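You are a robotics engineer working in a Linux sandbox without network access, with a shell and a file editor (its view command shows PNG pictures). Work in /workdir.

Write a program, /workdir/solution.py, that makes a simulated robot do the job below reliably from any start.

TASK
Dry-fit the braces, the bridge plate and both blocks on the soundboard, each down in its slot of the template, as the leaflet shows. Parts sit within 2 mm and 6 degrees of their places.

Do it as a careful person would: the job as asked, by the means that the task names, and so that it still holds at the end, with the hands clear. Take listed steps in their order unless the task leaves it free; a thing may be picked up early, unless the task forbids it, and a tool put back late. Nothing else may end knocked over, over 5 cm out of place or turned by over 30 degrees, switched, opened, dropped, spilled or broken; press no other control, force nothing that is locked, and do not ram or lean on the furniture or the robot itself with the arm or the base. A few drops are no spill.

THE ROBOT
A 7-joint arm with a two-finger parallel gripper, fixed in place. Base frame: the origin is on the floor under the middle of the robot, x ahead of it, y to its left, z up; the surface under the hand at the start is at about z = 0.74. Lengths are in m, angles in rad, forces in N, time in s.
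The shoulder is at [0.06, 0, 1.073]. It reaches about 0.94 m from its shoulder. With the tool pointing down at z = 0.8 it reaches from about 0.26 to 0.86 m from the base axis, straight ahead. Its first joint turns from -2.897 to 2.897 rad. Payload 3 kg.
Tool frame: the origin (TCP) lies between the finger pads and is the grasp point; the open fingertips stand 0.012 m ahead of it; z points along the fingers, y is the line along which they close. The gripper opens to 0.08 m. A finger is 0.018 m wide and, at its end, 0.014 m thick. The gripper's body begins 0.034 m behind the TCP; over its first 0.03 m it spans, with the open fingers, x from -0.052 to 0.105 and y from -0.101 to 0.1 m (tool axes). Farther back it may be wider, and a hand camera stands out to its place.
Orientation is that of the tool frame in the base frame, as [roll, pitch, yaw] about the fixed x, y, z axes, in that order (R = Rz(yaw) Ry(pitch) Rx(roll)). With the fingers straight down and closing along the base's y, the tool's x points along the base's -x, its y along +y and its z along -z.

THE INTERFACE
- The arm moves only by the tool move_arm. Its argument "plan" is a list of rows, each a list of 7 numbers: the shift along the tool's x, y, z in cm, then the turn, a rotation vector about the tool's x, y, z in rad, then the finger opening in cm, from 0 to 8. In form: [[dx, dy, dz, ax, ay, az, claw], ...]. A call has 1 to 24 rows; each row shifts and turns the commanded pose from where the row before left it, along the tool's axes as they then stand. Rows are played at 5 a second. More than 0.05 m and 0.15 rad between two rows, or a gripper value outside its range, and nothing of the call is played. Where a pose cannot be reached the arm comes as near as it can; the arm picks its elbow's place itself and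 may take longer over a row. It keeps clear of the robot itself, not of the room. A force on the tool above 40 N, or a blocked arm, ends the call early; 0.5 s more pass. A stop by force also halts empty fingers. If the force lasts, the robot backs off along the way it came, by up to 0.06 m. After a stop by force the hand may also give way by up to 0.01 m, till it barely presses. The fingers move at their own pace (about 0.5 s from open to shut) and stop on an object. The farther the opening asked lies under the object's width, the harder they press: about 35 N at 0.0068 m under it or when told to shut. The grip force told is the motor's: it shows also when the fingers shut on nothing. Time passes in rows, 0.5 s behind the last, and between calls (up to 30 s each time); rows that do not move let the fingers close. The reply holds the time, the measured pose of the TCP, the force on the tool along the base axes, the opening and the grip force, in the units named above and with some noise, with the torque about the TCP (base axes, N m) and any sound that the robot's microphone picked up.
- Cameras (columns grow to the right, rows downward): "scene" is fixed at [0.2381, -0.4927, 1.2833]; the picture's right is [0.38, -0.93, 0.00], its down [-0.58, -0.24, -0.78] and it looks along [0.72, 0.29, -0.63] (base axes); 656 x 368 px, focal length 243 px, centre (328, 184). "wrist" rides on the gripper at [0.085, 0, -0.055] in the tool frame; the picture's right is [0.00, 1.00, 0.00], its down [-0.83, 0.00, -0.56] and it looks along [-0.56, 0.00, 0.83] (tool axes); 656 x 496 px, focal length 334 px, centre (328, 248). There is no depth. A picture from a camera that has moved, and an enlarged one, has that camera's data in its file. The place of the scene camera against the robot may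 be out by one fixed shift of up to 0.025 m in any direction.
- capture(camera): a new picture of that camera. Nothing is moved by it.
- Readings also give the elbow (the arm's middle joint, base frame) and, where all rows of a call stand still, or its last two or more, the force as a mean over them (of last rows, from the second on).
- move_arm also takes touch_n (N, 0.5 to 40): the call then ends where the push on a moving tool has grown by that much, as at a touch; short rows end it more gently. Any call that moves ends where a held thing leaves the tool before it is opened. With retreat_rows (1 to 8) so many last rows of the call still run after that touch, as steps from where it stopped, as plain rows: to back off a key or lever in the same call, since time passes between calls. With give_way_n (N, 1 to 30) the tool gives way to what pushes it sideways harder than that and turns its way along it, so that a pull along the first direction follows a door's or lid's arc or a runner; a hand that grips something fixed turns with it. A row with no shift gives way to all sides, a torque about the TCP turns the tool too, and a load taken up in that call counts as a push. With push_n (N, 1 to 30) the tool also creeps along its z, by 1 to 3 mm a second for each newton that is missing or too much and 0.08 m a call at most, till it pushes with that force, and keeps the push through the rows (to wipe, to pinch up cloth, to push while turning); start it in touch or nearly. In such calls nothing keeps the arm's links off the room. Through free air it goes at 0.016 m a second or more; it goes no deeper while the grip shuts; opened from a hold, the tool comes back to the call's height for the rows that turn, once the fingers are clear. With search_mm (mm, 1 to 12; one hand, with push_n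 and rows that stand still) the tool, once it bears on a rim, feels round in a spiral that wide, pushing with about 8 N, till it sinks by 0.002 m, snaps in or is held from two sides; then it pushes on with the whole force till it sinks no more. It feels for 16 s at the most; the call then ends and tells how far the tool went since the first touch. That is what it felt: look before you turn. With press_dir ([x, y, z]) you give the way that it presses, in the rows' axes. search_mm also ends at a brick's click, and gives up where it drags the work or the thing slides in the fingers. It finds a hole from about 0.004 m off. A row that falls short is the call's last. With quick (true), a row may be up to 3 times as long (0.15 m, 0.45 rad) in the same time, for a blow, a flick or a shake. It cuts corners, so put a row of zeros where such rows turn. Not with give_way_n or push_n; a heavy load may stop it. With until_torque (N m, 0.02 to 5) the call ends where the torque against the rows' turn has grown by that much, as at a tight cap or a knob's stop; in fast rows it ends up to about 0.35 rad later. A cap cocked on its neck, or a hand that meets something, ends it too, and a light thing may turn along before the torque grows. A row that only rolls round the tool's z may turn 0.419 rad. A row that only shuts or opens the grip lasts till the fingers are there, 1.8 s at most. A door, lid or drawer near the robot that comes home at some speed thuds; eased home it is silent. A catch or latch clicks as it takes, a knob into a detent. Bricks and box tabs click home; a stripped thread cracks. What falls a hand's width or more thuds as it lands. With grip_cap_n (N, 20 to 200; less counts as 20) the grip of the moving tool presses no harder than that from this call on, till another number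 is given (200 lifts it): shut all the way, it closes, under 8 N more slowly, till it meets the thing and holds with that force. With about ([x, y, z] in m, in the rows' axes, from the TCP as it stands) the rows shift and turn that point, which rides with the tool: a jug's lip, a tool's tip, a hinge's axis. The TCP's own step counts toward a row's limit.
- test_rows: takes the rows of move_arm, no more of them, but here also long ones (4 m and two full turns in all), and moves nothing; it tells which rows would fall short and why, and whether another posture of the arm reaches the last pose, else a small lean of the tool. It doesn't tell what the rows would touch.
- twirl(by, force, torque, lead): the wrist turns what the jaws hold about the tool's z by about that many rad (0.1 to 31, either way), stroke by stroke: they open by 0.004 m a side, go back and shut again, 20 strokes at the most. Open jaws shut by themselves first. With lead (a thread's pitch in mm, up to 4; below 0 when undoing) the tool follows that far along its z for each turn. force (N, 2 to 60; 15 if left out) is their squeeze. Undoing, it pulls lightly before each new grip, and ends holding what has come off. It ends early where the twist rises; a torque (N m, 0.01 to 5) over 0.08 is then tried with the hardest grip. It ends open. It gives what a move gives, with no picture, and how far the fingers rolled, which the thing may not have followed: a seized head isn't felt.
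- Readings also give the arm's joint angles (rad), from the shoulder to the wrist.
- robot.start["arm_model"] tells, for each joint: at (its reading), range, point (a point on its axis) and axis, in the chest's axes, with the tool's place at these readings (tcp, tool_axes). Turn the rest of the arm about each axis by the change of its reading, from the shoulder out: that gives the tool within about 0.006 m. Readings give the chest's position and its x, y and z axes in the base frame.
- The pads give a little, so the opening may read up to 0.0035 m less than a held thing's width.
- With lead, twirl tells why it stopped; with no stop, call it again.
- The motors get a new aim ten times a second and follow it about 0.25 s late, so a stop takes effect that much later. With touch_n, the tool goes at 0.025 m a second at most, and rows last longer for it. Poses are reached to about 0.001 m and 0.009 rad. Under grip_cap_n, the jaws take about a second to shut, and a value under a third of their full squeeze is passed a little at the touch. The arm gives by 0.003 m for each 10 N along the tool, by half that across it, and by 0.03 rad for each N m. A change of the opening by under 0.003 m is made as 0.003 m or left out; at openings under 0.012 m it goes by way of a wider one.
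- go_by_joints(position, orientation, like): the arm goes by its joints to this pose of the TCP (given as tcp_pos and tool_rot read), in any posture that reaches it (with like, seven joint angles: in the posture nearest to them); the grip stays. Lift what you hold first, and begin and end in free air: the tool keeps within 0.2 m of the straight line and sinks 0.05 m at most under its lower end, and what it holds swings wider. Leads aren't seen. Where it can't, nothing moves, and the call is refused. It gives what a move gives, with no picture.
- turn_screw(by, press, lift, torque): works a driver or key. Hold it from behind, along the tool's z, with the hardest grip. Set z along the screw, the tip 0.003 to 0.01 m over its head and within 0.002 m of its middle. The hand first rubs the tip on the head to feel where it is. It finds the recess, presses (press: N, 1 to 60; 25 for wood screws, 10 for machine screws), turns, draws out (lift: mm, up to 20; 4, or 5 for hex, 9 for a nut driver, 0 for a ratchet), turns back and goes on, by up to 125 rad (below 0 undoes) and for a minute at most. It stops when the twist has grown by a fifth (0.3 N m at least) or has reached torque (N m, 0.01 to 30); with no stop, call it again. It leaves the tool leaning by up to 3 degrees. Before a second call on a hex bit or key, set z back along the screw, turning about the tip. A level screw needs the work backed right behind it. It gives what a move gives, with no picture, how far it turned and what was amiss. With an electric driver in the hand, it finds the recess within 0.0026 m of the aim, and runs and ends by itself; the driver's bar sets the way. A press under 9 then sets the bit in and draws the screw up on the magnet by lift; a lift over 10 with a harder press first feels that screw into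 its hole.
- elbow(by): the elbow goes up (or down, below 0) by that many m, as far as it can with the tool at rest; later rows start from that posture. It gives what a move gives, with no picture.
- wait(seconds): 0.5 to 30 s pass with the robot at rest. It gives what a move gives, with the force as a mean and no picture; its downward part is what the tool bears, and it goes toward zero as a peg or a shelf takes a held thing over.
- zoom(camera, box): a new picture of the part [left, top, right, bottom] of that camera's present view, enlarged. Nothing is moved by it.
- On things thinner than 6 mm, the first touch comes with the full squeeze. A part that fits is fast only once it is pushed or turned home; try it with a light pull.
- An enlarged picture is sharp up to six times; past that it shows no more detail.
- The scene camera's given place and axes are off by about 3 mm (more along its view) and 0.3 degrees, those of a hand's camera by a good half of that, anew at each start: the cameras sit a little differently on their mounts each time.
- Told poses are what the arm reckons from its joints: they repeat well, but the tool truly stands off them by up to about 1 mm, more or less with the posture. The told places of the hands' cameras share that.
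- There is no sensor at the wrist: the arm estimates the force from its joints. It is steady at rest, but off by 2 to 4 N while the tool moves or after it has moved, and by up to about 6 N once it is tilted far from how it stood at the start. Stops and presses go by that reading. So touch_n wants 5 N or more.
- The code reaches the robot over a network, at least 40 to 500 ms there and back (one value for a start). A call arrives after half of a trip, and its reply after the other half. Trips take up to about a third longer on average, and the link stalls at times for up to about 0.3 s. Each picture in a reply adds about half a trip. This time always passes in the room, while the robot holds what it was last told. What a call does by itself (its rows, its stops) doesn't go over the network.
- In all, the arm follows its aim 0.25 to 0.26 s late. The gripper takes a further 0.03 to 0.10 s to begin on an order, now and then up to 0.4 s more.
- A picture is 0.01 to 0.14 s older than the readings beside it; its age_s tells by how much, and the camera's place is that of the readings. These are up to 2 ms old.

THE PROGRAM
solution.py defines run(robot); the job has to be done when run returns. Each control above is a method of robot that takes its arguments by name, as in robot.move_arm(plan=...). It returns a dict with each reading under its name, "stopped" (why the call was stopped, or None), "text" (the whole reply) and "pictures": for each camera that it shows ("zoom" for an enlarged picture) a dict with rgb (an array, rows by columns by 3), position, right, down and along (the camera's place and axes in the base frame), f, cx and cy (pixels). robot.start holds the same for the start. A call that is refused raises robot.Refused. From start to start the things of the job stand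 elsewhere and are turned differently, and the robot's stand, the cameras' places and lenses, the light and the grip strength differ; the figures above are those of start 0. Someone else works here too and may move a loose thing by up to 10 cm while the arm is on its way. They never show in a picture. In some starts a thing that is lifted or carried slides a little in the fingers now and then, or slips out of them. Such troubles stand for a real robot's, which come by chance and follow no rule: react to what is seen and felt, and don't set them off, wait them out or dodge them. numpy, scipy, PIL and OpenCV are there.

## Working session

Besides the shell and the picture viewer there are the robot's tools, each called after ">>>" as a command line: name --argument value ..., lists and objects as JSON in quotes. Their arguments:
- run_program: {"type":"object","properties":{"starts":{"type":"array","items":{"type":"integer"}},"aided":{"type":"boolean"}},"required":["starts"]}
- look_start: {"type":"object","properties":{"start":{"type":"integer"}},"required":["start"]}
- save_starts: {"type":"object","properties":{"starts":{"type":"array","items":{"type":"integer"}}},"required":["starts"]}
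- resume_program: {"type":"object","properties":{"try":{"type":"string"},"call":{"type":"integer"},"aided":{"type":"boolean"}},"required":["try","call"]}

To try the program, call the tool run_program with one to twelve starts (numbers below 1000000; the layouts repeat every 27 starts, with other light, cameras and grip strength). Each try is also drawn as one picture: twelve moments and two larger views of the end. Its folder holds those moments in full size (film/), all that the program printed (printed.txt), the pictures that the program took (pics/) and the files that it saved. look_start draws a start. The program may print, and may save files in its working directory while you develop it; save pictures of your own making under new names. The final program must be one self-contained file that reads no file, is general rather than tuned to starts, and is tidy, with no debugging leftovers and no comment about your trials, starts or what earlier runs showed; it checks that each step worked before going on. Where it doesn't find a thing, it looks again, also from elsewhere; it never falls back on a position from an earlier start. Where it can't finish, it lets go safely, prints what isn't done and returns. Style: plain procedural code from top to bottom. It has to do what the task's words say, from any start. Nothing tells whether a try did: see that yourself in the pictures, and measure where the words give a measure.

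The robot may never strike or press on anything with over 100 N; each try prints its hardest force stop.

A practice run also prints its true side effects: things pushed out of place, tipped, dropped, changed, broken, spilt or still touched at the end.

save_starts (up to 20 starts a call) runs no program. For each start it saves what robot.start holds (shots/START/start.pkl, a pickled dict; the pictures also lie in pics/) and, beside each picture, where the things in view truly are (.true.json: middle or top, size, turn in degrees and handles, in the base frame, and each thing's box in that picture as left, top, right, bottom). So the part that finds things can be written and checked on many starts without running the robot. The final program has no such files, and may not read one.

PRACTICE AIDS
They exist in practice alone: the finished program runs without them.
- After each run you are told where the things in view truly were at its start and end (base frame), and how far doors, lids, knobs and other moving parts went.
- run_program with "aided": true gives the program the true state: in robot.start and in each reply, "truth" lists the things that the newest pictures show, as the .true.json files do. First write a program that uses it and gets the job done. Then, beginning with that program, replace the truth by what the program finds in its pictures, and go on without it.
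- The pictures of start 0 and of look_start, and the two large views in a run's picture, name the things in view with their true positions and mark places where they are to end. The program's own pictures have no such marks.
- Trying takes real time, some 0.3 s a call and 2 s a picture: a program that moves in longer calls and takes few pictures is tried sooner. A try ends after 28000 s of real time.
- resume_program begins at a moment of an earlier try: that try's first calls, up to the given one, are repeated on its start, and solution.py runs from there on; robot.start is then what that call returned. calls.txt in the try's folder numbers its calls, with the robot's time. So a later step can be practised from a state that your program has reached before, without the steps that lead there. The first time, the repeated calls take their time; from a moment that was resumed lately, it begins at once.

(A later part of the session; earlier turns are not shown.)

View /workdir/pics/m.png

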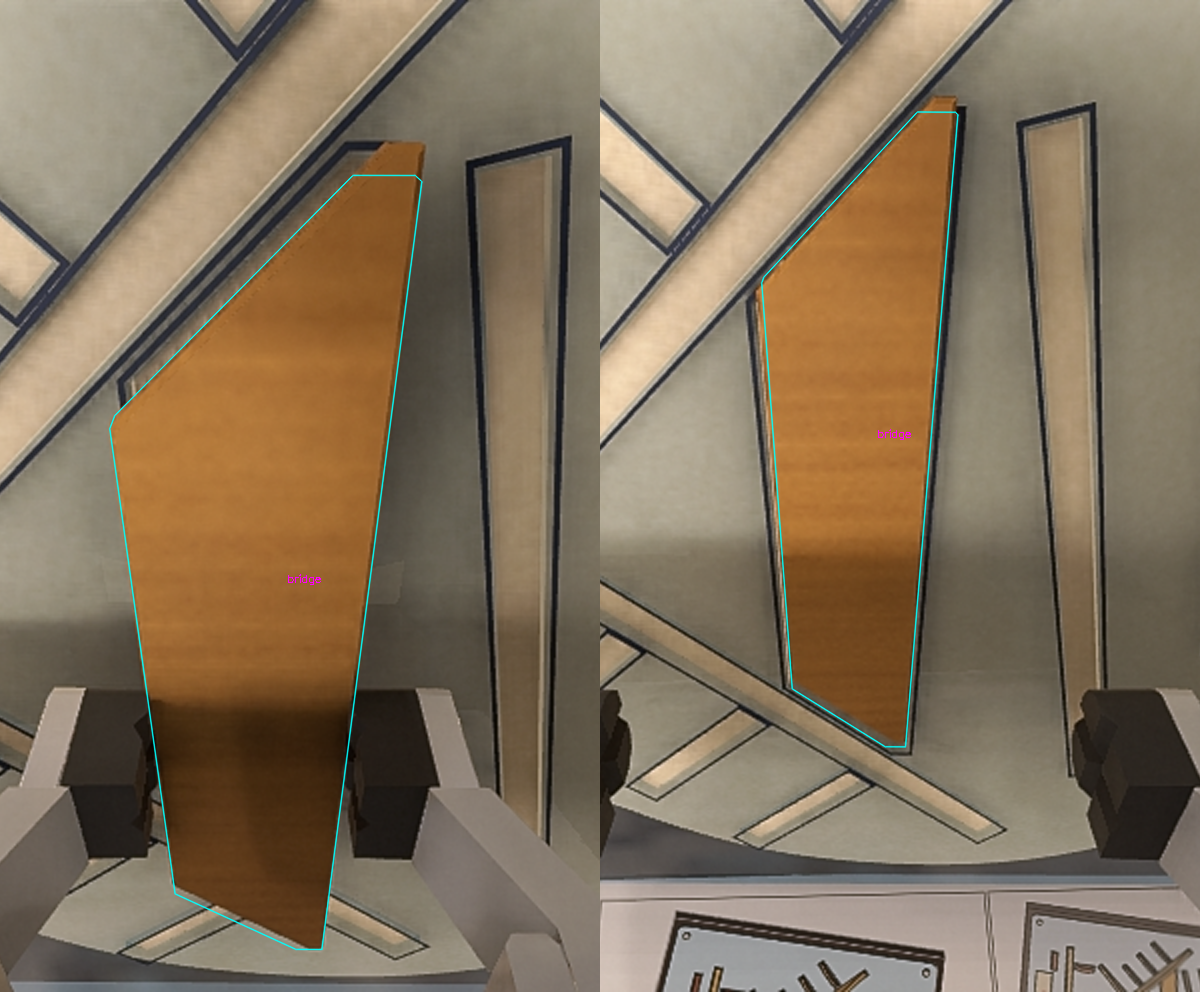

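```bash
cd /workdir && ls && ls src dev runs && wc -l src/* && cat src/a_const.py src/b_geom.py src/c_pic.py
```

```text
dev
pics
runs
shots
solution.py
src
start0
dev:
ba.py
build.py
fing.py
h.py
lib0.py
mont.py
shapefit.py
sol.py
t_board.py
t_dbg.py
t_dbg2.py
t_parts.py
util.py
x_collect.py
x_debug.py

runs:
002_start1
003_start0
005_start0
006_start1
007_start0
008_start6
009_start0
010_start13
010_start19
011_start9
012_start18
012_start25
012_start26
012_start4
012_start6
012_start7
013_start0

src:
a_const.py
b_geom.py
c_pic.py
d_board.py
d_parts.py
e_move.py
f_cal.py
g_plan.py
h_hand.py
i_job.py
   89 src/a_const.py
   86 src/b_geom.py
  105 src/c_pic.py
   49 src/d_board.py
  162 src/d_parts.py
  136 src/e_move.py
   64 src/f_cal.py
  106 src/g_plan.py
  104 src/h_hand.py
  116 src/i_job.py
 1017 total
"""Dry-fit the braces, the bridge plate and the blocks of a guitar top in their template.

Everything is found with the wrist camera. Poses are 4x4 matrices in the base frame. The board's
frame lies on the soundboard at the crossing of the X brace, with y toward the tail. A part's frame
lies in the middle of its underside, with x along it. A "stance" is the hand's x, y, z, heading and
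lean; at lean 0 the fingers point down, and the camera rides behind them and looks along the heading.
"""
from types import SimpleNamespace

import cv2
import numpy as np
from scipy.ndimage import gaussian_filter1d
from scipy.optimize import least_squares
from scipy.spatial.transform import Rotation

MM = 0.001
DEG = np.pi / 180

# The parts: length, width and height in mm. The notches of the cross braces lie toward their +x.
SIZES = {
    "cross brace": (255, 8, 15), "lower cross brace": (255, 8, 15), "upper cross brace": (255, 8, 15),
    "long tone bar": (165, 7, 13), "short tone bar": (120, 7, 13), "finger brace": (48, 7, 12),
    "transverse bar": (180, 11, 15), "cedar brace": (36, 10, 11),
    "bridge plate": (152, 30, 3), "neck block": (58, 30, 68), "tail block": (58, 18, 68),
}
PLATE_OUTLINE = [(76, 15), (-76, 15), (-76, 9.4), (-51.6, -15), (51.6, -15), (76, 9.4)]
PALE_WOOD = ("cross brace", "long tone bar", "short tone bar", "finger brace", "transverse bar", "bridge plate")
RED_WOOD = ("cedar brace", "neck block", "tail block")
NOTCH_AT = 42.5 * MM
RISER = 13 * MM                 # the plate waits on a strip of this height
RISER_SPAN = [(-56, 56), (-15, 17), (-13, 0)]

# The template's slots in the leaflet's order: part, x and y in mm, direction in degrees.
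SLOTS = [
    ("bridge plate", 0, 77, 0),
    ("lower cross brace", -30.05, 30.05, -45), ("upper cross brace", 30.05, 30.05, -135),
    ("long tone bar", 5, 126, 13), ("short tone bar", -24, 154, 13),
    ("finger brace", 107.83, 61.87, -45), ("finger brace", 79.55, 33.59, -45), ("finger brace", 51.27, 5.3, -45),
    ("finger brace", -51.27, 5.3, 45), ("finger brace", -79.55, 33.59, 45), ("finger brace", -107.83, 61.87, 45),
    ("transverse bar", 0, -122, 0),
    ("cedar brace", 52, -91, 90), ("cedar brace", -52, -91, 90),
    ("cedar brace", 57, -153, 0), ("cedar brace", -57, -153, 0),
    ("neck block", 0, -172, 0), ("tail block", 0, 207, 0),
]
TEMPLATE = 3 * MM               # thickness of the template
BOARD = 21 * MM                 # height of the soundboard's face over the bench
LINE_OUT = 1.68 * MM            # a dark line runs this far outside each part's place
BOARD_SPAN = [(-157, 157), (-210, 241), (-21, 3)]
BODY = [(25, -187), (63, -175), (83, -165), (98, -150), (104, -135), (106, -115), (103, -95), (96, -75),
        (89, -55), (88, -41), (91, -25), (101, -5), (116, 15), (129, 35), (137, 55), (142, 75), (143.5, 105),
        (139, 135), (131, 155), (117, 175), (94, 195), (72, 205), (45, 213), (0, 218)]
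SOUNDHOLE = (0, -72, 35)

# The hand, in the tool frame.
TIP = 12 * MM
CAMERA_AT = np.array([85, 0, -55]) * MM
CAMERA_TILT = 0.597
FINGER_SHAPE = [        # convex pieces, in mm, with y from the pad's face
    [(x, y, z) for x in (-9.6, 9.6) for y, z in ((0.5, 11), (11, 12), (0.5, -4), (15, -7))],
    [(x, y, z) for x, y, z in [(11, 7, -4), (11, 15, -4), (13, 10, -34), (13, 28, -22), (13, 28, -34)]
     for x in (-x, x)],
]
HAND_SPANS = [          # boxes in mm: body, camera, its bracket, connector, flange, wrist
    [(-22, 22), (-102, 102), (-60, -33)], [(-32, 32), (-104, 104), (-105, -52)],
    [(75, 117), (-22, 22), (-100, -51)], [(0, 100), (-22, 22), (-110, -66)],
    [(-55, 0), (-20, 20), (-88, -47)], [(-46, 46), (-46, 46), (-260, -100)],
]
WRIST_BACK, WRIST_ASIDE, ARM_REACH = 0.207, 0.088, 0.709
TWIST_RANGE = (-110 * DEG, 200 * DEG)

# What the hand keeps out of, in the board's frame, in mm: the wall beyond the tail, the back wall,
# the pedal board with its pedals, and the leaflet, which leans back from behind the board.
FURNITURE = [
    [(-700, 500), (620, 700), (-21, 900)], [(420, 500), (-1200, 700), (-21, 900)],
    [(85, 230), (-1200, -495), (-21, 0)], [(100, 215), (-1200, -510), (-21, 82)],
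]
LEAFLET_FOOT, LEAFLET_LEAN, LEAFLET_SPAN = 178 * MM, 28 * DEG, [(0, 60), (-290, 370), (0, 310)]

CELL = 1.5 * MM         # grid of the views from above
RESTING = [5 * MM, 5 * MM, 0.2 * MM, 1e-4, 1e-4, 0.1]       # how far a first guess of a pose may be off
IN_HAND = [3 * MM, MM, 0.5 * MM, 0.002, 0.004, 0.01]
SLID = [15 * MM, MM, 5 * MM, 0.002, 0.15, 0.01]
SEATED = [2 * MM, 2 * MM, 1.5 * MM, 0.002, 0.02, 0.03]
HOVER = 55 * MM

# Views of the bench: the point looked at in the board's frame and its distance in mm, heading and tilt in degrees.
SURVEY = [(0, -350, 360, -90, 15), (0, 420, 340, 90, 25), (-220, -100, 330, 0, 10), (170, -350, 280, -20, 25),
          (-120, -420, 280, 0, 10), (100, 400, 340, 20, 15), (-200, 300, 340, 0, 10), (150, -420, 260, -90, 30),
          (200, -300, 300, 140, 5), (0, 480, 260, 90, 15)]


# ---------------------------------------------------------------- geometry

def frame(position=(0, 0, 0), turn=(0, 0, 0)):
    """The pose with this position and this rotation vector."""
    pose = np.eye(4)
    pose[:3, :3] = cv2.Rodrigues(np.array(turn, float))[0]
    pose[:3, 3] = position
    return pose


def inverse(pose):
    return np.linalg.inv(pose)


def apply(pose, points):
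    return np.asarray(points, float) @ pose[:3, :3].T + pose[:3, 3]


def heading(pose):
    return np.arctan2(pose[1, 0], pose[0, 0])


def wrap(angle):
    return (angle + np.pi) % (2 * np.pi) - np.pi


def tool_pose(stance):
    return frame(stance[:3], (0, 0, stance[3])) @ frame(turn=(0, np.pi - stance[4], 0))


def stance_of(pose):
    """The stance nearest to a tool pose, with the heading on the turn that the last joint can make."""
    middle = np.arctan2(pose[1, 3], pose[0, 3]) + 45 * DEG
    yaw = middle + wrap(np.arctan2(-pose[0, 1], pose[1, 1]) - middle)
    lean = np.arctan2(pose[:2, 2] @ [np.cos(yaw), np.sin(yaw)], -pose[2, 2])
    return np.r_[pose[:3, 3], yaw, lean]


def span_corners(span):
    return np.array([(x, y, z) for x in span[0] for y in span[1] for z in span[2]]) * MM


def footprint(kind):
    """The outline of a part's underside, counter-clockwise."""
    length, width, _ = SIZES[kind]
    if kind == "bridge plate":
        return np.array(PLATE_OUTLINE) * MM
    return np.array([(length, width), (-length, width), (-length, -width), (length, -width)]) * MM / 2


def corners(kind):
    """The corners of a part. Braces have tapered ends and bevelled tops."""
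    length, width, height = SIZES[kind]
    if kind == "bridge plate" or "block" in kind:
        return np.array([(x, y, z) for x, y in footprint(kind) for z in (0, height * MM)])
    side = width / 2
    return np.array([(end * x, flank * y, z) for end in (-1, 1) for flank in (-1, 1)
                     for x, top in ((length / 2, 4.4), (length / 2 - min(45, 0.255 * length), height))
                     for y, z in ((side, 0), (side, top - 1.5), (side - 1.2, top))]) * MM


def slot_pose(slot):
    """Where a slot's part belongs, in the board's frame."""
    return frame((slot[1] * MM, slot[2] * MM, 0), (0, 0, slot[3] * DEG))


def template_lines():
    """Points on the template's dark lines, and the lines' directions, in the board's frame."""
    outlines = [apply(slot_pose(s), np.pad(footprint(s[0]), ((0, 0), (0, 1))))[:, :2] for s in SLOTS]
    points, directions = [], []
    for outline in outlines:
        others = [(o / MM).astype(np.float32) for o in outlines if o is not outline]
        for a, b in zip(outline, np.roll(outline, -1, 0)):
            length = np.linalg.norm(b - a)
            along = (b - a) / length
            for s in np.linspace(MM, length - MM, max(3, int(length / (3 * MM)))):
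                p = a + s * along + LINE_OUT * np.array([along[1], -along[0]])
                if all(cv2.pointPolygonTest(o, tuple(p / MM), True) < -4 for o in others):
                    points.append((*p, TEMPLATE))
                    directions.append((*along, 0))
    return np.array(points), np.array(directions)


LINE_POINTS, LINE_DIRECTIONS = template_lines()


# ---------------------------------------------------------------- pictures

def develop(job, shot):
    """A wrist picture with its corrected camera, its colours and the pixels that the fingers leave free."""
    told = frame(shot["position"])
    left, _, right = np.linalg.svd(np.column_stack([shot["right"], shot["down"], shot["along"]]))
    told[:3, :3] = left @ right
    rgb = shot["rgb"].astype(np.float32) * job.white
    pic = SimpleNamespace(told=told, camera=told @ job.mount, f=shot["f"], centre=np.array([shot["cx"], shot["cy"]]),
                          rgb=rgb, chroma=(rgb[..., 0] - rgb[..., 2]) / (rgb.sum(2) + 20), tool=job.tool)
    half = job.opening / MM / 2
    fingers = [apply(job.tool, np.array([(x, side * (half + y), z) for x, y, z in piece]) * MM)
               for side in (-1, 1) for piece in FINGER_SHAPE]
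    pic.free = ~cover(pic, fingers, 3)
    return pic


def snap(job):
    return develop(job, job.robot.capture(camera="wrist")["pictures"]["wrist"])


def project(pic, points):
    local = apply(inverse(pic.camera), points)
    return local[..., :2] / np.maximum(local[..., 2:], 5 * MM) * pic.f + pic.centre


def cast(pic, points, height):
    """Where the camera's rays through these points meet a level plane."""
    eye = pic.camera[:3, 3]
    rays = points - eye
    return eye + rays * (height - eye[2]) / np.minimum(rays[..., 2:], -MM)


def sample(image, pixels):
    """The image's values at these pixel places; 0 outside of it."""
    at = np.clip(pixels, -9, 9999).astype(np.float32).reshape(len(pixels), -1, 2) - 0.5
    values = cv2.remap(image.astype(np.float32, copy=False), at, None, cv2.INTER_LINEAR)
    return values.reshape(pixels.shape[:-1] + image.shape[2:])


def paint(mask, outlines, grow=0):
    """Fill the convex hull of each set of pixel places, grown by some pixels."""
    for outline in outlines:
        hull = cv2.convexHull(np.round((np.clip(outline, -3000, 3000) - 0.5) * 8).astype(np.int32))
        cv2.fillConvexPoly(mask, hull, 1, shift=3)
        if grow:
            cv2.polylines(mask, [hull], True, 1, 2 * grow, shift=3)
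    return mask


def cover(pic, bodies, grow=0):
    """The pixels that convex bodies hide."""
    return paint(np.zeros(pic.chroma.shape, np.uint8), [project(pic, b) for b in bodies], grow) > 0


def from_above(pic, image, corner, cells, cell):
    """The image as it lies on a level plane: columns along x and rows along y from a corner."""
    x, y = np.meshgrid(np.arange(cells[0]) + 0.5, np.arange(cells[1]) + 0.5)
    return sample(image, project(pic, corner + cell * np.dstack([x, y, 0 * x])))


def search_across(pic, image, points, directions, reach, order):
    """Look across model lines for the strongest fall (order 1) or dark line (order 2) of an image.

    Gives the search directions, the offsets in pixels, and the values before, at and behind each find.
    """
    pixels = project(pic, points)
    tangent = project(pic, points + MM * directions) - pixels
    normals = tangent[:, ::-1] * (1, -1) / (np.linalg.norm(tangent, axis=1, keepdims=True) + 1e-9)
    span = np.clip(reach * pic.f / np.linalg.norm(points - pic.camera[:3, 3], axis=1), 2, 60)[:, None]
    steps = np.arange(-span.max() - 5, span.max() + 5, 0.25)
    profile = sample(image, pixels[:, None] + steps[:, None] * normals[:, None])
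    response = gaussian_filter1d(profile, 4.5, axis=1, order=order) * (-1) ** order
    best = np.argmax(np.where(abs(steps) <= span, response * (1 - 0.4 * (steps / span) ** 2), -np.inf), 1)
    rows = np.arange(len(best))
    low, peak, high = (response[rows, best + k] for k in (-1, 0, 1))
    between = np.clip((low - high) / (2 * np.minimum(low - 2 * peak + high, -1e-9)), -1, 1)
    return normals, steps[best] + 0.25 * between, [profile[rows, best + k] for k in (-12, 0, 12)]


def fit_pose(pic, pose, spread, reaches, measure):
    """Move a pose till a model's lines lie on what measure(pose, reach) finds in the picture.

    spread tells how far it may be off in each of its own six freedoms. Gives the pose and the
    remaining miss, in pixels, of each model point in view (infinite where nothing was found).
    """
    change, miss = np.zeros(6), np.zeros(0)
    for reach in reaches:
        now = pose @ frame(change[:3], change[3:])
        points, normals, offsets, found = measure(now, reach)
        if found.sum() < 4:
            return now, np.full(len(points), np.inf)
        pixels = project(pic, apply(now, points))
        slopes = np.column_stack([((project(pic, apply(now @ frame(e[:3], e[3:]), points)) - pixels) * normals).sum(1)
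                                  for e in np.eye(6) * 1e-5]) / 1e-5
        step = np.zeros(6)
        for scale in np.geomspace(max(2, reach * 1500), max(0.5, reach * 300), 5):
            weights = found / (1 + ((offsets - slopes @ step) / scale) ** 2)
            step = np.linalg.solve(slopes.T * weights @ slopes + np.diag(np.power(spread, -2.0)),
                                   slopes.T * weights @ offsets - change / np.square(spread))
        change += step
        miss = np.where(found, abs(offsets - slopes @ step), np.inf)
    return pose @ frame(change[:3], change[3:]), miss
```

```bash
cd /workdir && cat src/d_board.py src/d_parts.py
```

```text
# ---------------------------------------------------------------- finding the template

def match_soundboard(pic, around, radius, turns, cell):
    """Find the pale guitar outline near a point. Gives the board's pose and how well it matches."""
    count = int(2 * (radius + 0.26) / cell)
    corner = around - (count * cell / 2, count * cell / 2, 0)
    seen = from_above(pic, pic.free, corner, (count, count), cell) > 0.99
    light = np.log(from_above(pic, pic.rgb[..., 1], corner, (count, count), cell) + 10)
    light = (light - light[seen].mean()) * seen if seen.any() else 0 * light
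    seen, size = seen.astype(np.float32), int(0.52 / cell)
    outline = np.array([(x, y, 0) for x, y in BODY] + [(-x, y, 0) for x, y in BODY[::-1]]) * MM
    best = (-1, None)
    for turn in turns:
        turned = frame((size / 2 * cell, size / 2 * cell, 0), (0, 0, turn))
        body = np.zeros((size, size), np.float32)
        cv2.fillPoly(body, [np.int32((apply(turned, outline)[:, :2] / cell - 0.5) * 8)], 1, shift=3)
        rim = cv2.dilate(body, np.ones((int(0.02 / cell) | 1,) * 2))
        hole = np.int32((apply(turned, np.r_[SOUNDHOLE[:2], 0] * MM)[:2] / cell - 0.5) * 8)
        cv2.circle(body, tuple(map(int, hole)), int(SOUNDHOLE[2] * MM / cell * 8), 0, -1, shift=3)
        n, n_body, total, total_body, squares = (
            cv2.matchTemplate(image, kernel, cv2.TM_CCORR)
            for image, kernel in ((seen, rim), (seen, body), (light, rim), (light, body), (light ** 2, rim)))
        n = np.maximum(n, 1)
        variances = (squares - total ** 2 / n) * (n_body - n_body ** 2 / n)
        score = (total_body - total * n_body / n) / np.sqrt(np.maximum(variances, 1)) * (n > 0.45 * rim.sum())
        _, value, _, at = cv2.minMaxLoc(score)
        if value > best[0]:
            best = (value, frame(corner + cell * np.array([*at, 0])) @ turned)
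    return best[::-1]


def fit_template(pic, board, hidden, spread, reaches):
    """Fit the template's dark lines. Gives the board's pose and how many line points agree with it."""
    light = np.log(pic.rgb[..., 0] + 10)
    pixels = project(pic, apply(board, LINE_POINTS))
    view = sample(pic.free & ~hidden, pixels[:, None] + [(-6, -6), (6, 6), (0, 0)]).min(1) > 0.99
    points, directions = LINE_POINTS[view], LINE_DIRECTIONS[view]
    if len(points) < 20:
        return board, 0

    def measure(pose, reach):
        normals, offsets, (before, line, behind) = search_across(
            pic, light, apply(pose, points), directions @ pose[:3, :3].T, reach, 2)
        return points, normals, offsets, np.minimum(before, behind) - line > 0.04

    pose, miss = fit_pose(pic, board, spread, reaches, measure)
    return pose, int((miss < 0.7).sum())


# ---------------------------------------------------------------- finding the parts

def body(part):
    return apply(part.pose, corners(part.kind))


def outline_points(pic, kind, pose):
    """Points along a part's outline in the picture and the outline's directions, in the part's frame."""
    shape = corners(kind)
    pixels = project(pic, apply(pose, shape))
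    hull = cv2.convexHull(pixels.astype(np.float32), returnPoints=False).ravel()
    points, directions = [], []
    for a, b in zip(hull, np.roll(hull, -1)):
        edge = shape[b] - shape[a]
        count = int(min(np.linalg.norm(pixels[b] - pixels[a]) / 2.5, np.linalg.norm(edge) / MM, 40) + 0.7)
        points += [shape[a] + (k + 0.5) / count * edge for k in range(count)]
        directions += [edge / np.linalg.norm(edge)] * count
    return np.reshape(points, (-1, 3)), np.reshape(directions, (-1, 3))


def fit_part(pic, kind, pose, hidden, spread, reaches):
    """Fit a part's outline to the edges of the wood's colour.

    Gives the pose, the share of the outline that is in view, and the share of that which agrees.
    """
    clear = cv2.erode((pic.free & ~hidden).astype(np.float32), np.ones((3, 3)), borderValue=0)
    share = [0.0]

    def measure(now, reach):
        points, directions = outline_points(pic, kind, now)
        view = sample(clear, project(pic, apply(now, points))) > 0.99 if len(points) else np.zeros(0, bool)
        if not view.any():
            return points[view], None, None, view[view]
        share[0] = view.mean()
        normals, offsets, (inside, _, outside) = search_across(
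            pic, pic.chroma, apply(now, points[view]), directions[view] @ now[:3, :3].T, reach, 1)
        return points[view], normals, offsets, (inside - outside > 0.04) & (inside > 0.08)

    pose, miss = fit_pose(pic, pose, spread, reaches, measure)
    allowed = 1.2 + 0.4 * MM * pic.f / np.linalg.norm(pose[:3, 3] - pic.camera[:3, 3])
    return pose, share[0], (miss < allowed).mean() if len(miss) else 0.0


def wood_pixels(pic, red):
    """The pixels with the colour of the red or of the pale woods."""
    r, g, b = cv2.split(cv2.GaussianBlur(pic.rgb, (0, 0), 1))
    hue = (r - g) / np.maximum(r - b, 1)
    low, high = (0.56, 0.88) if red else (0.2, 0.56)
    return (pic.chroma > 0.09) & (hue > low) & (hue < high)


def best_matches(pic, blob, seen, corner, kinds):
    """The kinds and poses whose outlines cover most of a patch of wood and least else, seen from above."""
    cells = np.argwhere(blob)[:, ::-1]
    low, high = np.maximum(cells.min(0) - 12, 0), cells.max(0) + 13
    window = np.s_[low[1]:high[1], low[0]:high[0]]
    worth = np.where(blob[window], 1, -1.0 * seen[window]).astype(np.float32)
    middle = corner + CELL * np.r_[cells.mean(0), 0]
    best = {}
    for kind in kinds:
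        length, shape, plate = SIZES[kind][0] * MM, corners(kind), kind == "bridge plate"
        foot = corner[2] + RISER * plate
        waist = foot + SIZES[kind][2] * MM / 2
        for yaw in np.arange(0, 2 * np.pi if plate else np.pi, 5 * MM / length):
            if np.ptp(cells @ [np.cos(yaw), np.sin(yaw)]) * CELL < 0.75 * length:
                continue
            pose = frame((*cast(pic, middle, waist)[:2], foot), (0, 0, yaw))
            outline = cast(pic, apply(pose, shape), corner[2])[:, :2]
            width, height = np.int32(np.ptp(outline, axis=0) / CELL) + 1
            if height > worth.shape[0] or width > worth.shape[1]:
                continue
            mask = paint(np.zeros((height, width), np.float32), [(outline - outline.min(0)) / CELL])
            _, score, _, at = cv2.minMaxLoc(cv2.matchTemplate(worth, mask, cv2.TM_CCORR))
            if score > max(best.get(kind, [0])[0], 0.3 * mask.sum()):
                shift = corner[:2] + (low + at) * CELL - outline.min(0)
                pose[:2, 3] = cast(pic, middle + (*shift, 0), waist)[:2]
                best[kind] = (score, kind, pose)
    ranked = sorted(best.values(), key=lambda b: -b[0])
    return [b[1:] for b in ranked if b[0] > 0.75 * ranked[0][0]]


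def end_signs(pic, kind, pose, hidden):
    """For both ends of a part: 1 if the wood ends there, -1 if it doesn't, 0 if that can't be seen."""
    length, _, height = np.array(SIZES[kind]) * MM
    side = 10 * MM * (kind == "bridge plate")
    spots = np.array([[(end * (length / 2 + past), side, min(height, 4 * MM)) for past in (-6 * MM, 6 * MM)]
                      for end in (-1, 1)])
    pixels = project(pic, apply(pose, spots))
    seen = sample(pic.free & ~hidden, pixels).min(1) > 0.99
    inside, beyond = sample(pic.chroma, pixels).T
    beyond *= ~(sample(cover(pic, [apply(pose, corners(kind))], 2), pixels[:, 1]) > 0)
    return seen * np.where(inside > beyond + 0.04, 1, -1)


def unsearched(job):
    """The places where wood colours say nothing of loose parts: the board, the leaflet and the riser."""
    spans = [(job.board, BOARD_SPAN), (job.board, [(150, 400), (-200, 220), (-21, -20)])]
    if job.riser is not None:
        spans.append((job.riser, RISER_SPAN))
    return [apply(pose, span_corners(span)) for pose, span in spans]


def find_new_parts(job, pic):
    """Explain the wood on the bench that no known part accounts for."""
    corner, cells = apply(job.board, (0, 0, -BOARD)) - (0.38, 0.55, 0), (int(0.72 / CELL), int(1.15 / CELL))
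    hidden = cover(pic, unsearched(job) + [body(p) for p in job.parts], 2)
    rows, columns = np.indices(hidden.shape)
    rays = np.dstack([columns - pic.centre[0], rows - pic.centre[1], 0 * rows + pic.f]) @ pic.camera[:3, :3].T
    steep = rays[..., 2] < -0.5 * np.linalg.norm(rays, axis=2)
    for kinds in (RED_WOOD, PALE_WOOD):
        seen = from_above(pic, pic.free & steep & ~hidden, corner, cells, CELL) > 0.99
        wood = seen & (from_above(pic, wood_pixels(pic, kinds is RED_WOOD), corner, cells, CELL) > 0.5)
        count, labels = cv2.connectedComponents(cv2.dilate(np.uint8(wood), np.ones((3, 3))))
        for label in np.flatnonzero(np.bincount(labels[wood], minlength=count) > 80):
            blob = wood & (labels == label)
            for _ in range(4):
                guesses = best_matches(pic, blob, seen, corner, kinds) if blob.sum() > 80 else []
                if not guesses:
                    break
                fits = [(kind, *fit_part(pic, kind, pose, hidden, RESTING, [6 * MM, 4 * MM, 2 * MM, 2 * MM]))
                        for kind, pose in guesses]
                kind, pose, share, agree = max(fits, key=lambda f: f[3] + 0.1 * (f is fits[0]))
                outline = cover(pic, [apply(pose, corners(kind))], 2)
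                blob &= from_above(pic, outline, corner, cells, CELL) == 0
                whole = share > 0.8 if "block" in kind else end_signs(pic, kind, pose, hidden).min() > 0
                if whole and share > 0.6 and agree > 0.7:
                    job.parts.append(SimpleNamespace(kind=kind, pose=pose, slot=None, seen=pic))
                    hidden |= outline


def update_parts(job, pic):
    """Check the loose parts that a picture shows well, forget those that are gone and add new ones."""
    for part in [p for p in job.parts if p.slot is None and p is not job.held]:
        ray = part.pose[:3, 3] - pic.camera[:3, 3]
        if ray[2] > -0.4 * np.linalg.norm(ray) or apply(inverse(pic.camera), body(part))[:, 2].min() < 15 * MM:
            continue
        others = [body(p) for p in job.parts if p is not part]
        hidden = cover(pic, [apply(job.board, span_corners(BOARD_SPAN))] + others, 2)
        pose, share, agree = fit_part(pic, part.kind, part.pose, hidden, RESTING, [4 * MM, 2 * MM, 1.5 * MM])
        if share < 0.35:
            continue
        if agree < 0.55 or ("block" not in part.kind and end_signs(pic, part.kind, pose, hidden).min() < 0):
            job.parts = [p for p in job.parts if p is not part]
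        elif agree > 0.7:
            part.pose, part.seen = pose, pic
    find_new_parts(job, pic)


def notch_side(pic, part):
    """A cross brace's kind and the end (1 or -1) that its notch lies toward, or None if that isn't clear."""
    _, width, height = np.array(SIZES[part.kind]) * MM
    near = np.sign(apply(inverse(part.pose), pic.camera[:3, 3])[1]) * width / 2
    colour, left = pic.rgb[..., 0] - pic.rgb[..., 2], {}
    for kind, y, z in (("lower cross brace", -near, 0.72 * height), ("upper cross brace", near, 0.25 * height)):
        for end in (1, -1):
            spots = [(end * NOTCH_AT + x * MM, y, z) for x in (-1.5, 0, 1.5, -14, -10, 10, 14)]
            values = sample(colour, project(pic, apply(part.pose, spots)))
            left[kind, end] = values[:3].mean() / max(np.median(values[3:]), 1)
    first, second = sorted(left, key=left.get)[:2]
    return first if left[first] < 0.55 and left[second] > left[first] + 0.25 else None
```

```bash
cd /workdir && cat src/e_move.py src/f_cal.py src/g_plan.py
```

```text
# ---------------------------------------------------------------- room for the hand

def box(pose, span):
    """A box as its middle's pose and its half sizes."""
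    span = np.array(span) * MM
    return pose @ frame(span.mean(1)), (span[:, 1] - span[:, 0]) / 2


def part_box(kind, pose):
    length, width, height = SIZES[kind]
    return box(pose, [(-length / 2, length / 2), (-width / 2, width / 2), (0, height)])


def hand_boxes(opening):
    half = opening / MM / 2
    fingers = [[(-x, x), sorted((side * (half + inner), side * (half + outer))), heights]
               for x, inner, outer, heights in ((9.5, 0, 14, (-7, 12)), (12, 4, 27, (-34, -7))) for side in (-1, 1)]
    return [box(np.eye(4), span) for span in fingers + HAND_SPANS]


def fixed_boxes(job):
    leaflet = job.board @ frame((LEAFLET_FOOT, 0, -BOARD), (0, LEAFLET_LEAN, 0))
    bench = [(-900, 500), (-1200, 700), (-90, -BOARD / MM)]
    boxes = [box(job.board, span) for span in [bench, BOARD_SPAN] + FURNITURE] + [box(leaflet, LEAFLET_SPAN)]
    return boxes if job.riser is None else boxes + [box(job.riser, RISER_SPAN)]


def gaps(tools, riders, obstacles):
    """The gap between each obstacle and the boxes that ride on the tool, for each tool pose."""
    mine = (np.array(tools)[:, None] @ np.array([b[0] for b in riders]))[:, :, None]
    relative = inverse(np.array([b[0] for b in obstacles])) @ mine
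    turn, shift = relative[..., :3, :3], relative[..., :3, 3]
    own, other = np.array([b[1] for b in riders])[:, None], np.array([b[1] for b in obstacles])
    base, columns = np.eye(3), np.moveaxis(turn, -1, 0)
    widest = np.full(shift.shape[:-1], -np.inf)
    for axis in [*base, *columns, *(np.cross(b, c) for b in base for c in columns)]:
        axis = np.broadcast_to(axis, shift.shape)
        norm = np.linalg.norm(axis, axis=-1)
        room = (abs((axis * shift).sum(-1)) - (abs(axis) * other).sum(-1)
                - (abs(np.einsum("...i,...ij->...j", axis, turn)) * own).sum(-1))
        widest = np.maximum(widest, np.where(norm > 0.05, room / np.maximum(norm, 0.05), -np.inf))
    return widest.min(1)


def in_reach(job, stance):
    x, y, z = apply(inverse(tool_pose(stance)), job.shoulder)
    facing = stance[3] - np.arctan2(stance[1], stance[0] - job.shoulder[0])
    twist = facing + wrap(np.arctan2(y, x) - facing)
    return (np.hypot(np.hypot(x, y) - WRIST_ASIDE, z + WRIST_BACK) < ARM_REACH
            and np.hypot(*stance[:2]) > 0.32 and TWIST_RANGE[0] < twist < TWIST_RANGE[1])


# ---------------------------------------------------------------- moving

def note(job, reply):
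    job.tool = frame(reply["tcp_pos"], Rotation.from_euler("xyz", reply["tool_rot"]).as_rotvec())
    job.opening = reply["opening"]


def between(start, waypoints, step, turn_step):
    """Stances along straight lines through the waypoints."""
    stances = []
    for goal in waypoints:
        count = max(1, np.linalg.norm(goal[:3] - start[:3]) / step, np.linalg.norm(goal[3:] - start[3:]) / turn_step)
        stances.extend(np.linspace(start, goal, int(np.ceil(count - 1e-6)) + 1)[1:])
        start = goal
    return stances


def move(job, waypoints, step=35 * MM, **options):
    """Move through the waypoints. Tells whether the hand got to the end without a stop."""
    stances = between(job.stance, waypoints, step, 0.13)
    for first in range(0, len(stances), 24):
        poses = [job.aim] + [tool_pose(s) for s in stances[first:first + 24]]
        shifts = [inverse(a) @ b for a, b in zip(poses, poses[1:])]
        rows = [[*map(float, s[:3, 3] * 100), *map(float, Rotation.from_matrix(s[:3, :3]).as_rotvec()), job.claw * 100]
                for s in shifts]
        reply = job.robot.move_arm(plan=rows, **options)
        note(job, reply)
        lag = inverse(poses[-1]) @ job.tool
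        turn = Rotation.from_matrix(lag[:3, :3]).as_rotvec()
        if reply["stopped"] or np.linalg.norm(lag[:3, 3]) > 6 * MM or np.linalg.norm(turn) > 0.05:
            job.aim, job.stance = job.tool, stance_of(job.tool)
            return False
        # The rows are relative, so the aim is kept from drifting away from the readings.
        job.aim, job.stance = poses[-1] @ frame(0.2 * lag[:3, 3], 0.2 * turn), stances[first:first + 24][-1]
    return True


def raised(stance, by):
    return stance + (0, 0, by, 0, 0)


def set_claw(job, opening):
    job.claw = float(opening)
    move(job, [job.stance])


def travel(job, goal):
    """Go up, across and down to a stance, by the lowest way that is clear for the hand and what it holds."""
    riders = hand_boxes(max(job.opening, job.claw))
    if job.held:
        riders.append(part_box(job.held.kind, job.grip))
    obstacles = fixed_boxes(job) + [part_box(p.kind, p.pose) for p in job.parts if p is not job.held]
    start, best = job.stance, (-np.inf, None)
    for rise in (0, 15, 30, 50, 80, 120, 170):
        for inward in (0, 0.1, 0.2):
            ends = np.array([start, goal])
            ends[:, 2] = max(start[2], goal[2]) + rise * MM
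            way = [ends[0], ends.mean(0) - (inward, 0, 0, 0, 0), ends[1]]
            stances = [ends[0]] + between(ends[0], way[1:], 20 * MM, 0.1)
            room = gaps([tool_pose(s) for s in stances], riders, obstacles).min()
            best = max(best, (room - (not all(in_reach(job, s) for s in stances[1:])), way), key=lambda b: b[0])
            if best[0] > 10 * MM:
                return move(job, best[1] + [goal])
    return best[0] > 0 and move(job, best[1] + [goal])


def view_stance(point, distance, yaw, tilt):
    """The stance from which the camera looks at a point, along a heading and tilted up from straight down."""
    stance = np.r_[0, 0, 0, yaw, tilt - CAMERA_TILT]
    along = np.array([np.sin(tilt) * np.cos(yaw), np.sin(tilt) * np.sin(yaw), -np.cos(tilt)])
    stance[:3] = point - distance * along - apply(tool_pose(stance), CAMERA_AT)
    return stance_of(tool_pose(stance))


def look_at(job, point, distance, yaw, tilt):
    """A picture of a point, taken from as near to the wanted view as the arm reaches."""
    job.claw = 0.08
    for turn, extra in [(t, e) for t in (0, 0.5, -0.5, 1, -1, 2, -2) for e in (0, 0.2, 0.4)]:
        stance = view_stance(point, distance, yaw + turn, tilt + extra)
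        if in_reach(job, stance) and travel(job, stance):
            break
    return snap(job)


# ---------------------------------------------------------------- getting ready

def find_board(job):
    """Find the template: in the first picture, or else from high above other places."""
    pic = develop(job, job.robot.start["pictures"]["wrist"])
    for y in (0, -0.25, 0.25, None):
        board, score = match_soundboard(pic, np.array([0.6, 0, 0.74 + BOARD]), 0.35, np.arange(60) * 6 * DEG, 6 * MM)
        board, score = match_soundboard(pic, board[:3, 3], 0.02, heading(board) + np.arange(-5, 6) * DEG, 2 * MM)
        board, count = fit_template(pic, board, ~pic.free, [5 * MM] * 3 + [0.005, 0.005, 0.02], [3 * MM, 2 * MM, MM, MM])
        if score > 0.6 and count > 300:
            job.board = frame(board[:3, 3], (0, 0, heading(board)))
            return True
        if y is not None:
            move(job, [view_stance(np.array([0.6, y, 0.74]), 0.4, 0, 0.4)])
            pic = snap(job)
    return False


def calibrate(job):
    """Feel the template's height, then find the camera's mounting error and the light's colour."""
    spot = np.r_[apply(job.board, (0, 35 * MM, TEMPLATE + TIP)), heading(job.board), 0]
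    job.claw = 0
    if not (travel(job, raised(spot, 30 * MM)) and move(job, [raised(spot, 10 * MM)], 5 * MM, touch_n=6)):
        return False
    if move(job, [raised(spot, -12 * MM)], MM, touch_n=5):
        return False
    note(job, job.robot.wait(seconds=0.5))
    job.board[2, 3] = job.tool[2, 3] - TIP - TEMPLATE
    move(job, [raised(job.stance, 40 * MM)])

    views, bench = [], []
    around = np.array([(x, y, -BOARD) for x in np.arange(-0.35, 0.15, 0.01) for y in np.arange(-0.5, 0.5, 0.01)
                       if x < -0.19 or abs(y) > 0.28])
    for yaw in (90, 0, -90):
        pic = look_at(job, job.board[:3, 3], 0.2, heading(job.board) + yaw * DEG, CAMERA_TILT)
        board, count = fit_template(pic, job.board, ~pic.free, [5 * MM] * 3 + [0.01] * 3, [4 * MM, 3 * MM, 2 * MM, MM, MM])
        if count > 300:
            views.append((pic.told, inverse(pic.camera) @ board))
        pixels = project(pic, apply(job.board, around))
        bench.extend(sample(pic.rgb, pixels)[sample(pic.free, pixels) > 0.99])
    if len(views) < 2:
        return False
    marks = np.array([(x, y, 0) for x in (-0.06, 0.06) for y in (-0.06, 0.06)])

    def misfit(x):
        places = apply(job.board @ frame((*x[6:8], 0), (0, 0, x[8])), marks)
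        errors = [apply(told @ frame(x[:3], x[3:6]) @ seen, marks) - places for told, seen in views]
        return np.r_[np.ravel(errors) / (0.5 * MM), x[:3] / (3 * MM), x[3:6] / 0.004]

    x = least_squares(misfit, np.zeros(9)).x
    job.mount, job.board = frame(x[:3], x[3:6]), job.board @ frame((*x[6:8], 0), (0, 0, x[8]))
    job.white = np.float32(1 / np.median(bench / (np.mean(bench, 1, keepdims=True) + 1e-3), 0))
    return True


def new_job(robot):
    job = SimpleNamespace(robot=robot, mount=np.eye(4), white=np.ones(3, np.float32), parts=[], held=None, grip=None,
                          board=None, riser=None, claw=0.08)
    note(job, robot.start)
    job.aim, job.stance = job.tool, stance_of(job.tool)
    job.shoulder = np.add(robot.start["chest position"], robot.start["arm_model"]["point"][1])
    return job


# ---------------------------------------------------------------- choosing grasps

def holds(kind):
    """The ways to hold a part: the tool's pose in the part's frame, the width held and a cost."""
    length, width, height = SIZES[kind]
    if "block" in kind:
        places = [(s, yaw, width) for s in (0, -10, 10, -19, 19) for yaw in (0, 180)] + [(0, 90, length), (0, -90, length)]
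    else:
        most = 40 if kind == "bridge plate" else length / 2 - min(45, 0.255 * length) * 0.7
        offsets = np.linspace(-most, most, 2 * int(min(most / 3, 12)) + 1)
        places = [(s, yaw, width) for s in offsets for yaw in (0, 180)]
    for s, yaw, held in places:
        for lean in np.array([0, -8, 8, -16, 16, -24, 24, 30]) * DEG:
            tips = 40 if "block" in kind else -0.5 if kind == "bridge plate" else 4.8 if abs(lean) < 0.2 else 2
            hold = tool_pose(np.r_[s * MM, 0, tips * MM + 9 * MM * abs(np.sin(lean)), yaw * DEG, lean])
            cost = abs(lean) / 0.15 + abs(s) / (0.25 * length) + 2 * (held != width)
            yield hold @ frame((0, 0, -TIP)), held * MM, cost


def hand_gaps(job, stances, opening, part):
    """How near the hand comes to the fixed things and to each other part, in each stance."""
    tools, riders = [tool_pose(s) for s in stances], hand_boxes(opening)
    bench, board, *others = fixed_boxes(job)
    tips, rest = riders[:2], riders[2:]
    fixed = gaps(tools, rest, [bench, board] + others).min(1)
    beside_board = gaps([np.eye(4)], [part_box(part.kind, part.pose)], [board])[0, 0] > 4 * MM
    fixed = np.minimum(fixed, gaps(tools, tips, others + [board] * bool(beside_board)).min(1))
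    near = [p for p in job.parts if p is not part and np.linalg.norm(p.pose[:2, 3] - part.pose[:2, 3]) < 0.35]
    return fixed, gaps(tools, riders, [part_box(p.kind, p.pose) for p in near] + [bench])[:, :-1], near


def squeeze_cost(gap):
    return np.where(gap > 1.5 * MM, np.maximum(0, 7 * MM - gap) / MM, np.inf)


def pick_options(job, part):
    """All grasps of a part that the arm reaches, with their costs and the parts that are in their way."""
    options = []
    skews = (0, -20, 20, -40, 40) if SIZES[part.kind][0] < 50 else (0,)
    for hold, width, cost in holds(part.kind):
        for skew in np.array(skews) * DEG:
            rest = part.pose @ frame(turn=(0, 0, skew))
            stance = stance_of(rest @ hold)
            if in_reach(job, stance) and in_reach(job, raised(stance, HOVER)):
                opening = width / np.cos(skew) + 19 * MM * abs(np.tan(skew)) + 8 * MM
                options.append(SimpleNamespace(part=part, hold=hold, width=width, opening=opening, stance=stance,
                                               rest=rest, cost=cost + abs(skew) / 0.12))
    for opening in {o.opening for o in options}:
        group = [o for o in options if o.opening == opening]
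        fixed, loose, near = hand_gaps(job, [o.stance for o in group], opening, part)
        for option, to_fixed, to_loose in zip(group, fixed, loose):
            option.blockers = [p for p, gap in zip(near, to_loose) if gap <= 1.5 * MM]
            option.cost += squeeze_cost(min([to_fixed, *to_loose[to_loose > 1.5 * MM]]))
    return sorted((o for o in options if np.isfinite(o.cost)), key=lambda o: o.cost)


def slot_goals(job, slot):
    """The poses that a slot's part may end in."""
    pose = job.board @ slot_pose(slot)
    one_way = slot[0] == "bridge plate" or "cross" in slot[0]
    return [pose] if one_way else [pose, pose @ frame(turn=(0, 0, np.pi))]


def plan_fitting(job, options, slot):
    """Of the grasps, the best with which the part can go straight into its slot, in view of the camera."""
    best = None
    for goal in slot_goals(job, slot):
        usable = []
        for option in options:
            stance = stance_of(goal @ option.hold)
            behind = apply(inverse(option.hold), corners(slot[0]))[:, 0].max()
            if not option.blockers and abs(stance[4]) < 0.2 and behind < 81 * MM and in_reach(job, stance):
                usable.append((option, stance))
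        for width in {o.width for o, _ in usable}:
            group = [(o, s) for o, s in usable if o.width == width][:60]
            ghost = SimpleNamespace(kind=slot[0], pose=goal)
            fixed, loose, _ = hand_gaps(job, [s for _, s in group], width + 6 * MM, ghost)
            for (option, stance), gap in zip(group, np.column_stack([fixed, loose]).min(1)):
                cost = option.cost + squeeze_cost(gap + MM) + abs(stance[3] - option.stance[3]) / 3
                if cost < (best.cost if best else np.inf):
                    best = SimpleNamespace(**{**vars(option), "cost": cost, "goal": goal})
    return best


def plan_parking(job, option):
    """A free place on the bench for a part, where it is easy to take and in nothing's way."""
    kind, bench = option.part.kind, job.board[2, 3] - BOARD
    obstacles = fixed_boxes(job)[1:] + [part_box(p.kind, p.pose) for p in job.parts if p is not option.part]
    places = []
    for x in np.arange(-0.27, 0.1, 0.03):
        for y in np.arange(-0.44, 0.5, 0.04):
            for turn in (0, np.pi / 2, np.pi):
                pose = frame(apply(job.board, (x, y, -BOARD)), (0, 0, heading(job.board) + turn))
                if in_reach(job, stance_of(pose @ option.hold)):
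                    places.append(pose)
    if not places:
        return None
    room = gaps(places, [part_box(kind, np.eye(4))], obstacles).min(1)
    hand = gaps([p @ option.hold for p in places], hand_boxes(option.opening), obstacles).min(1)
    wanted = 0.04 + SIZES[kind][2] * MM
    away = [np.linalg.norm(p[:2, 3] - option.part.pose[:2, 3]) for p in places]
    turned = [abs(stance_of(p @ option.hold)[3] - option.stance[3]) for p in places]
    score = np.minimum(room, wanted) - 0.02 * np.array(away) - 0.004 * np.array(turned) - (hand < 10 * MM)
    return places[np.argmax(score)] if score.max() > 0 else None
```

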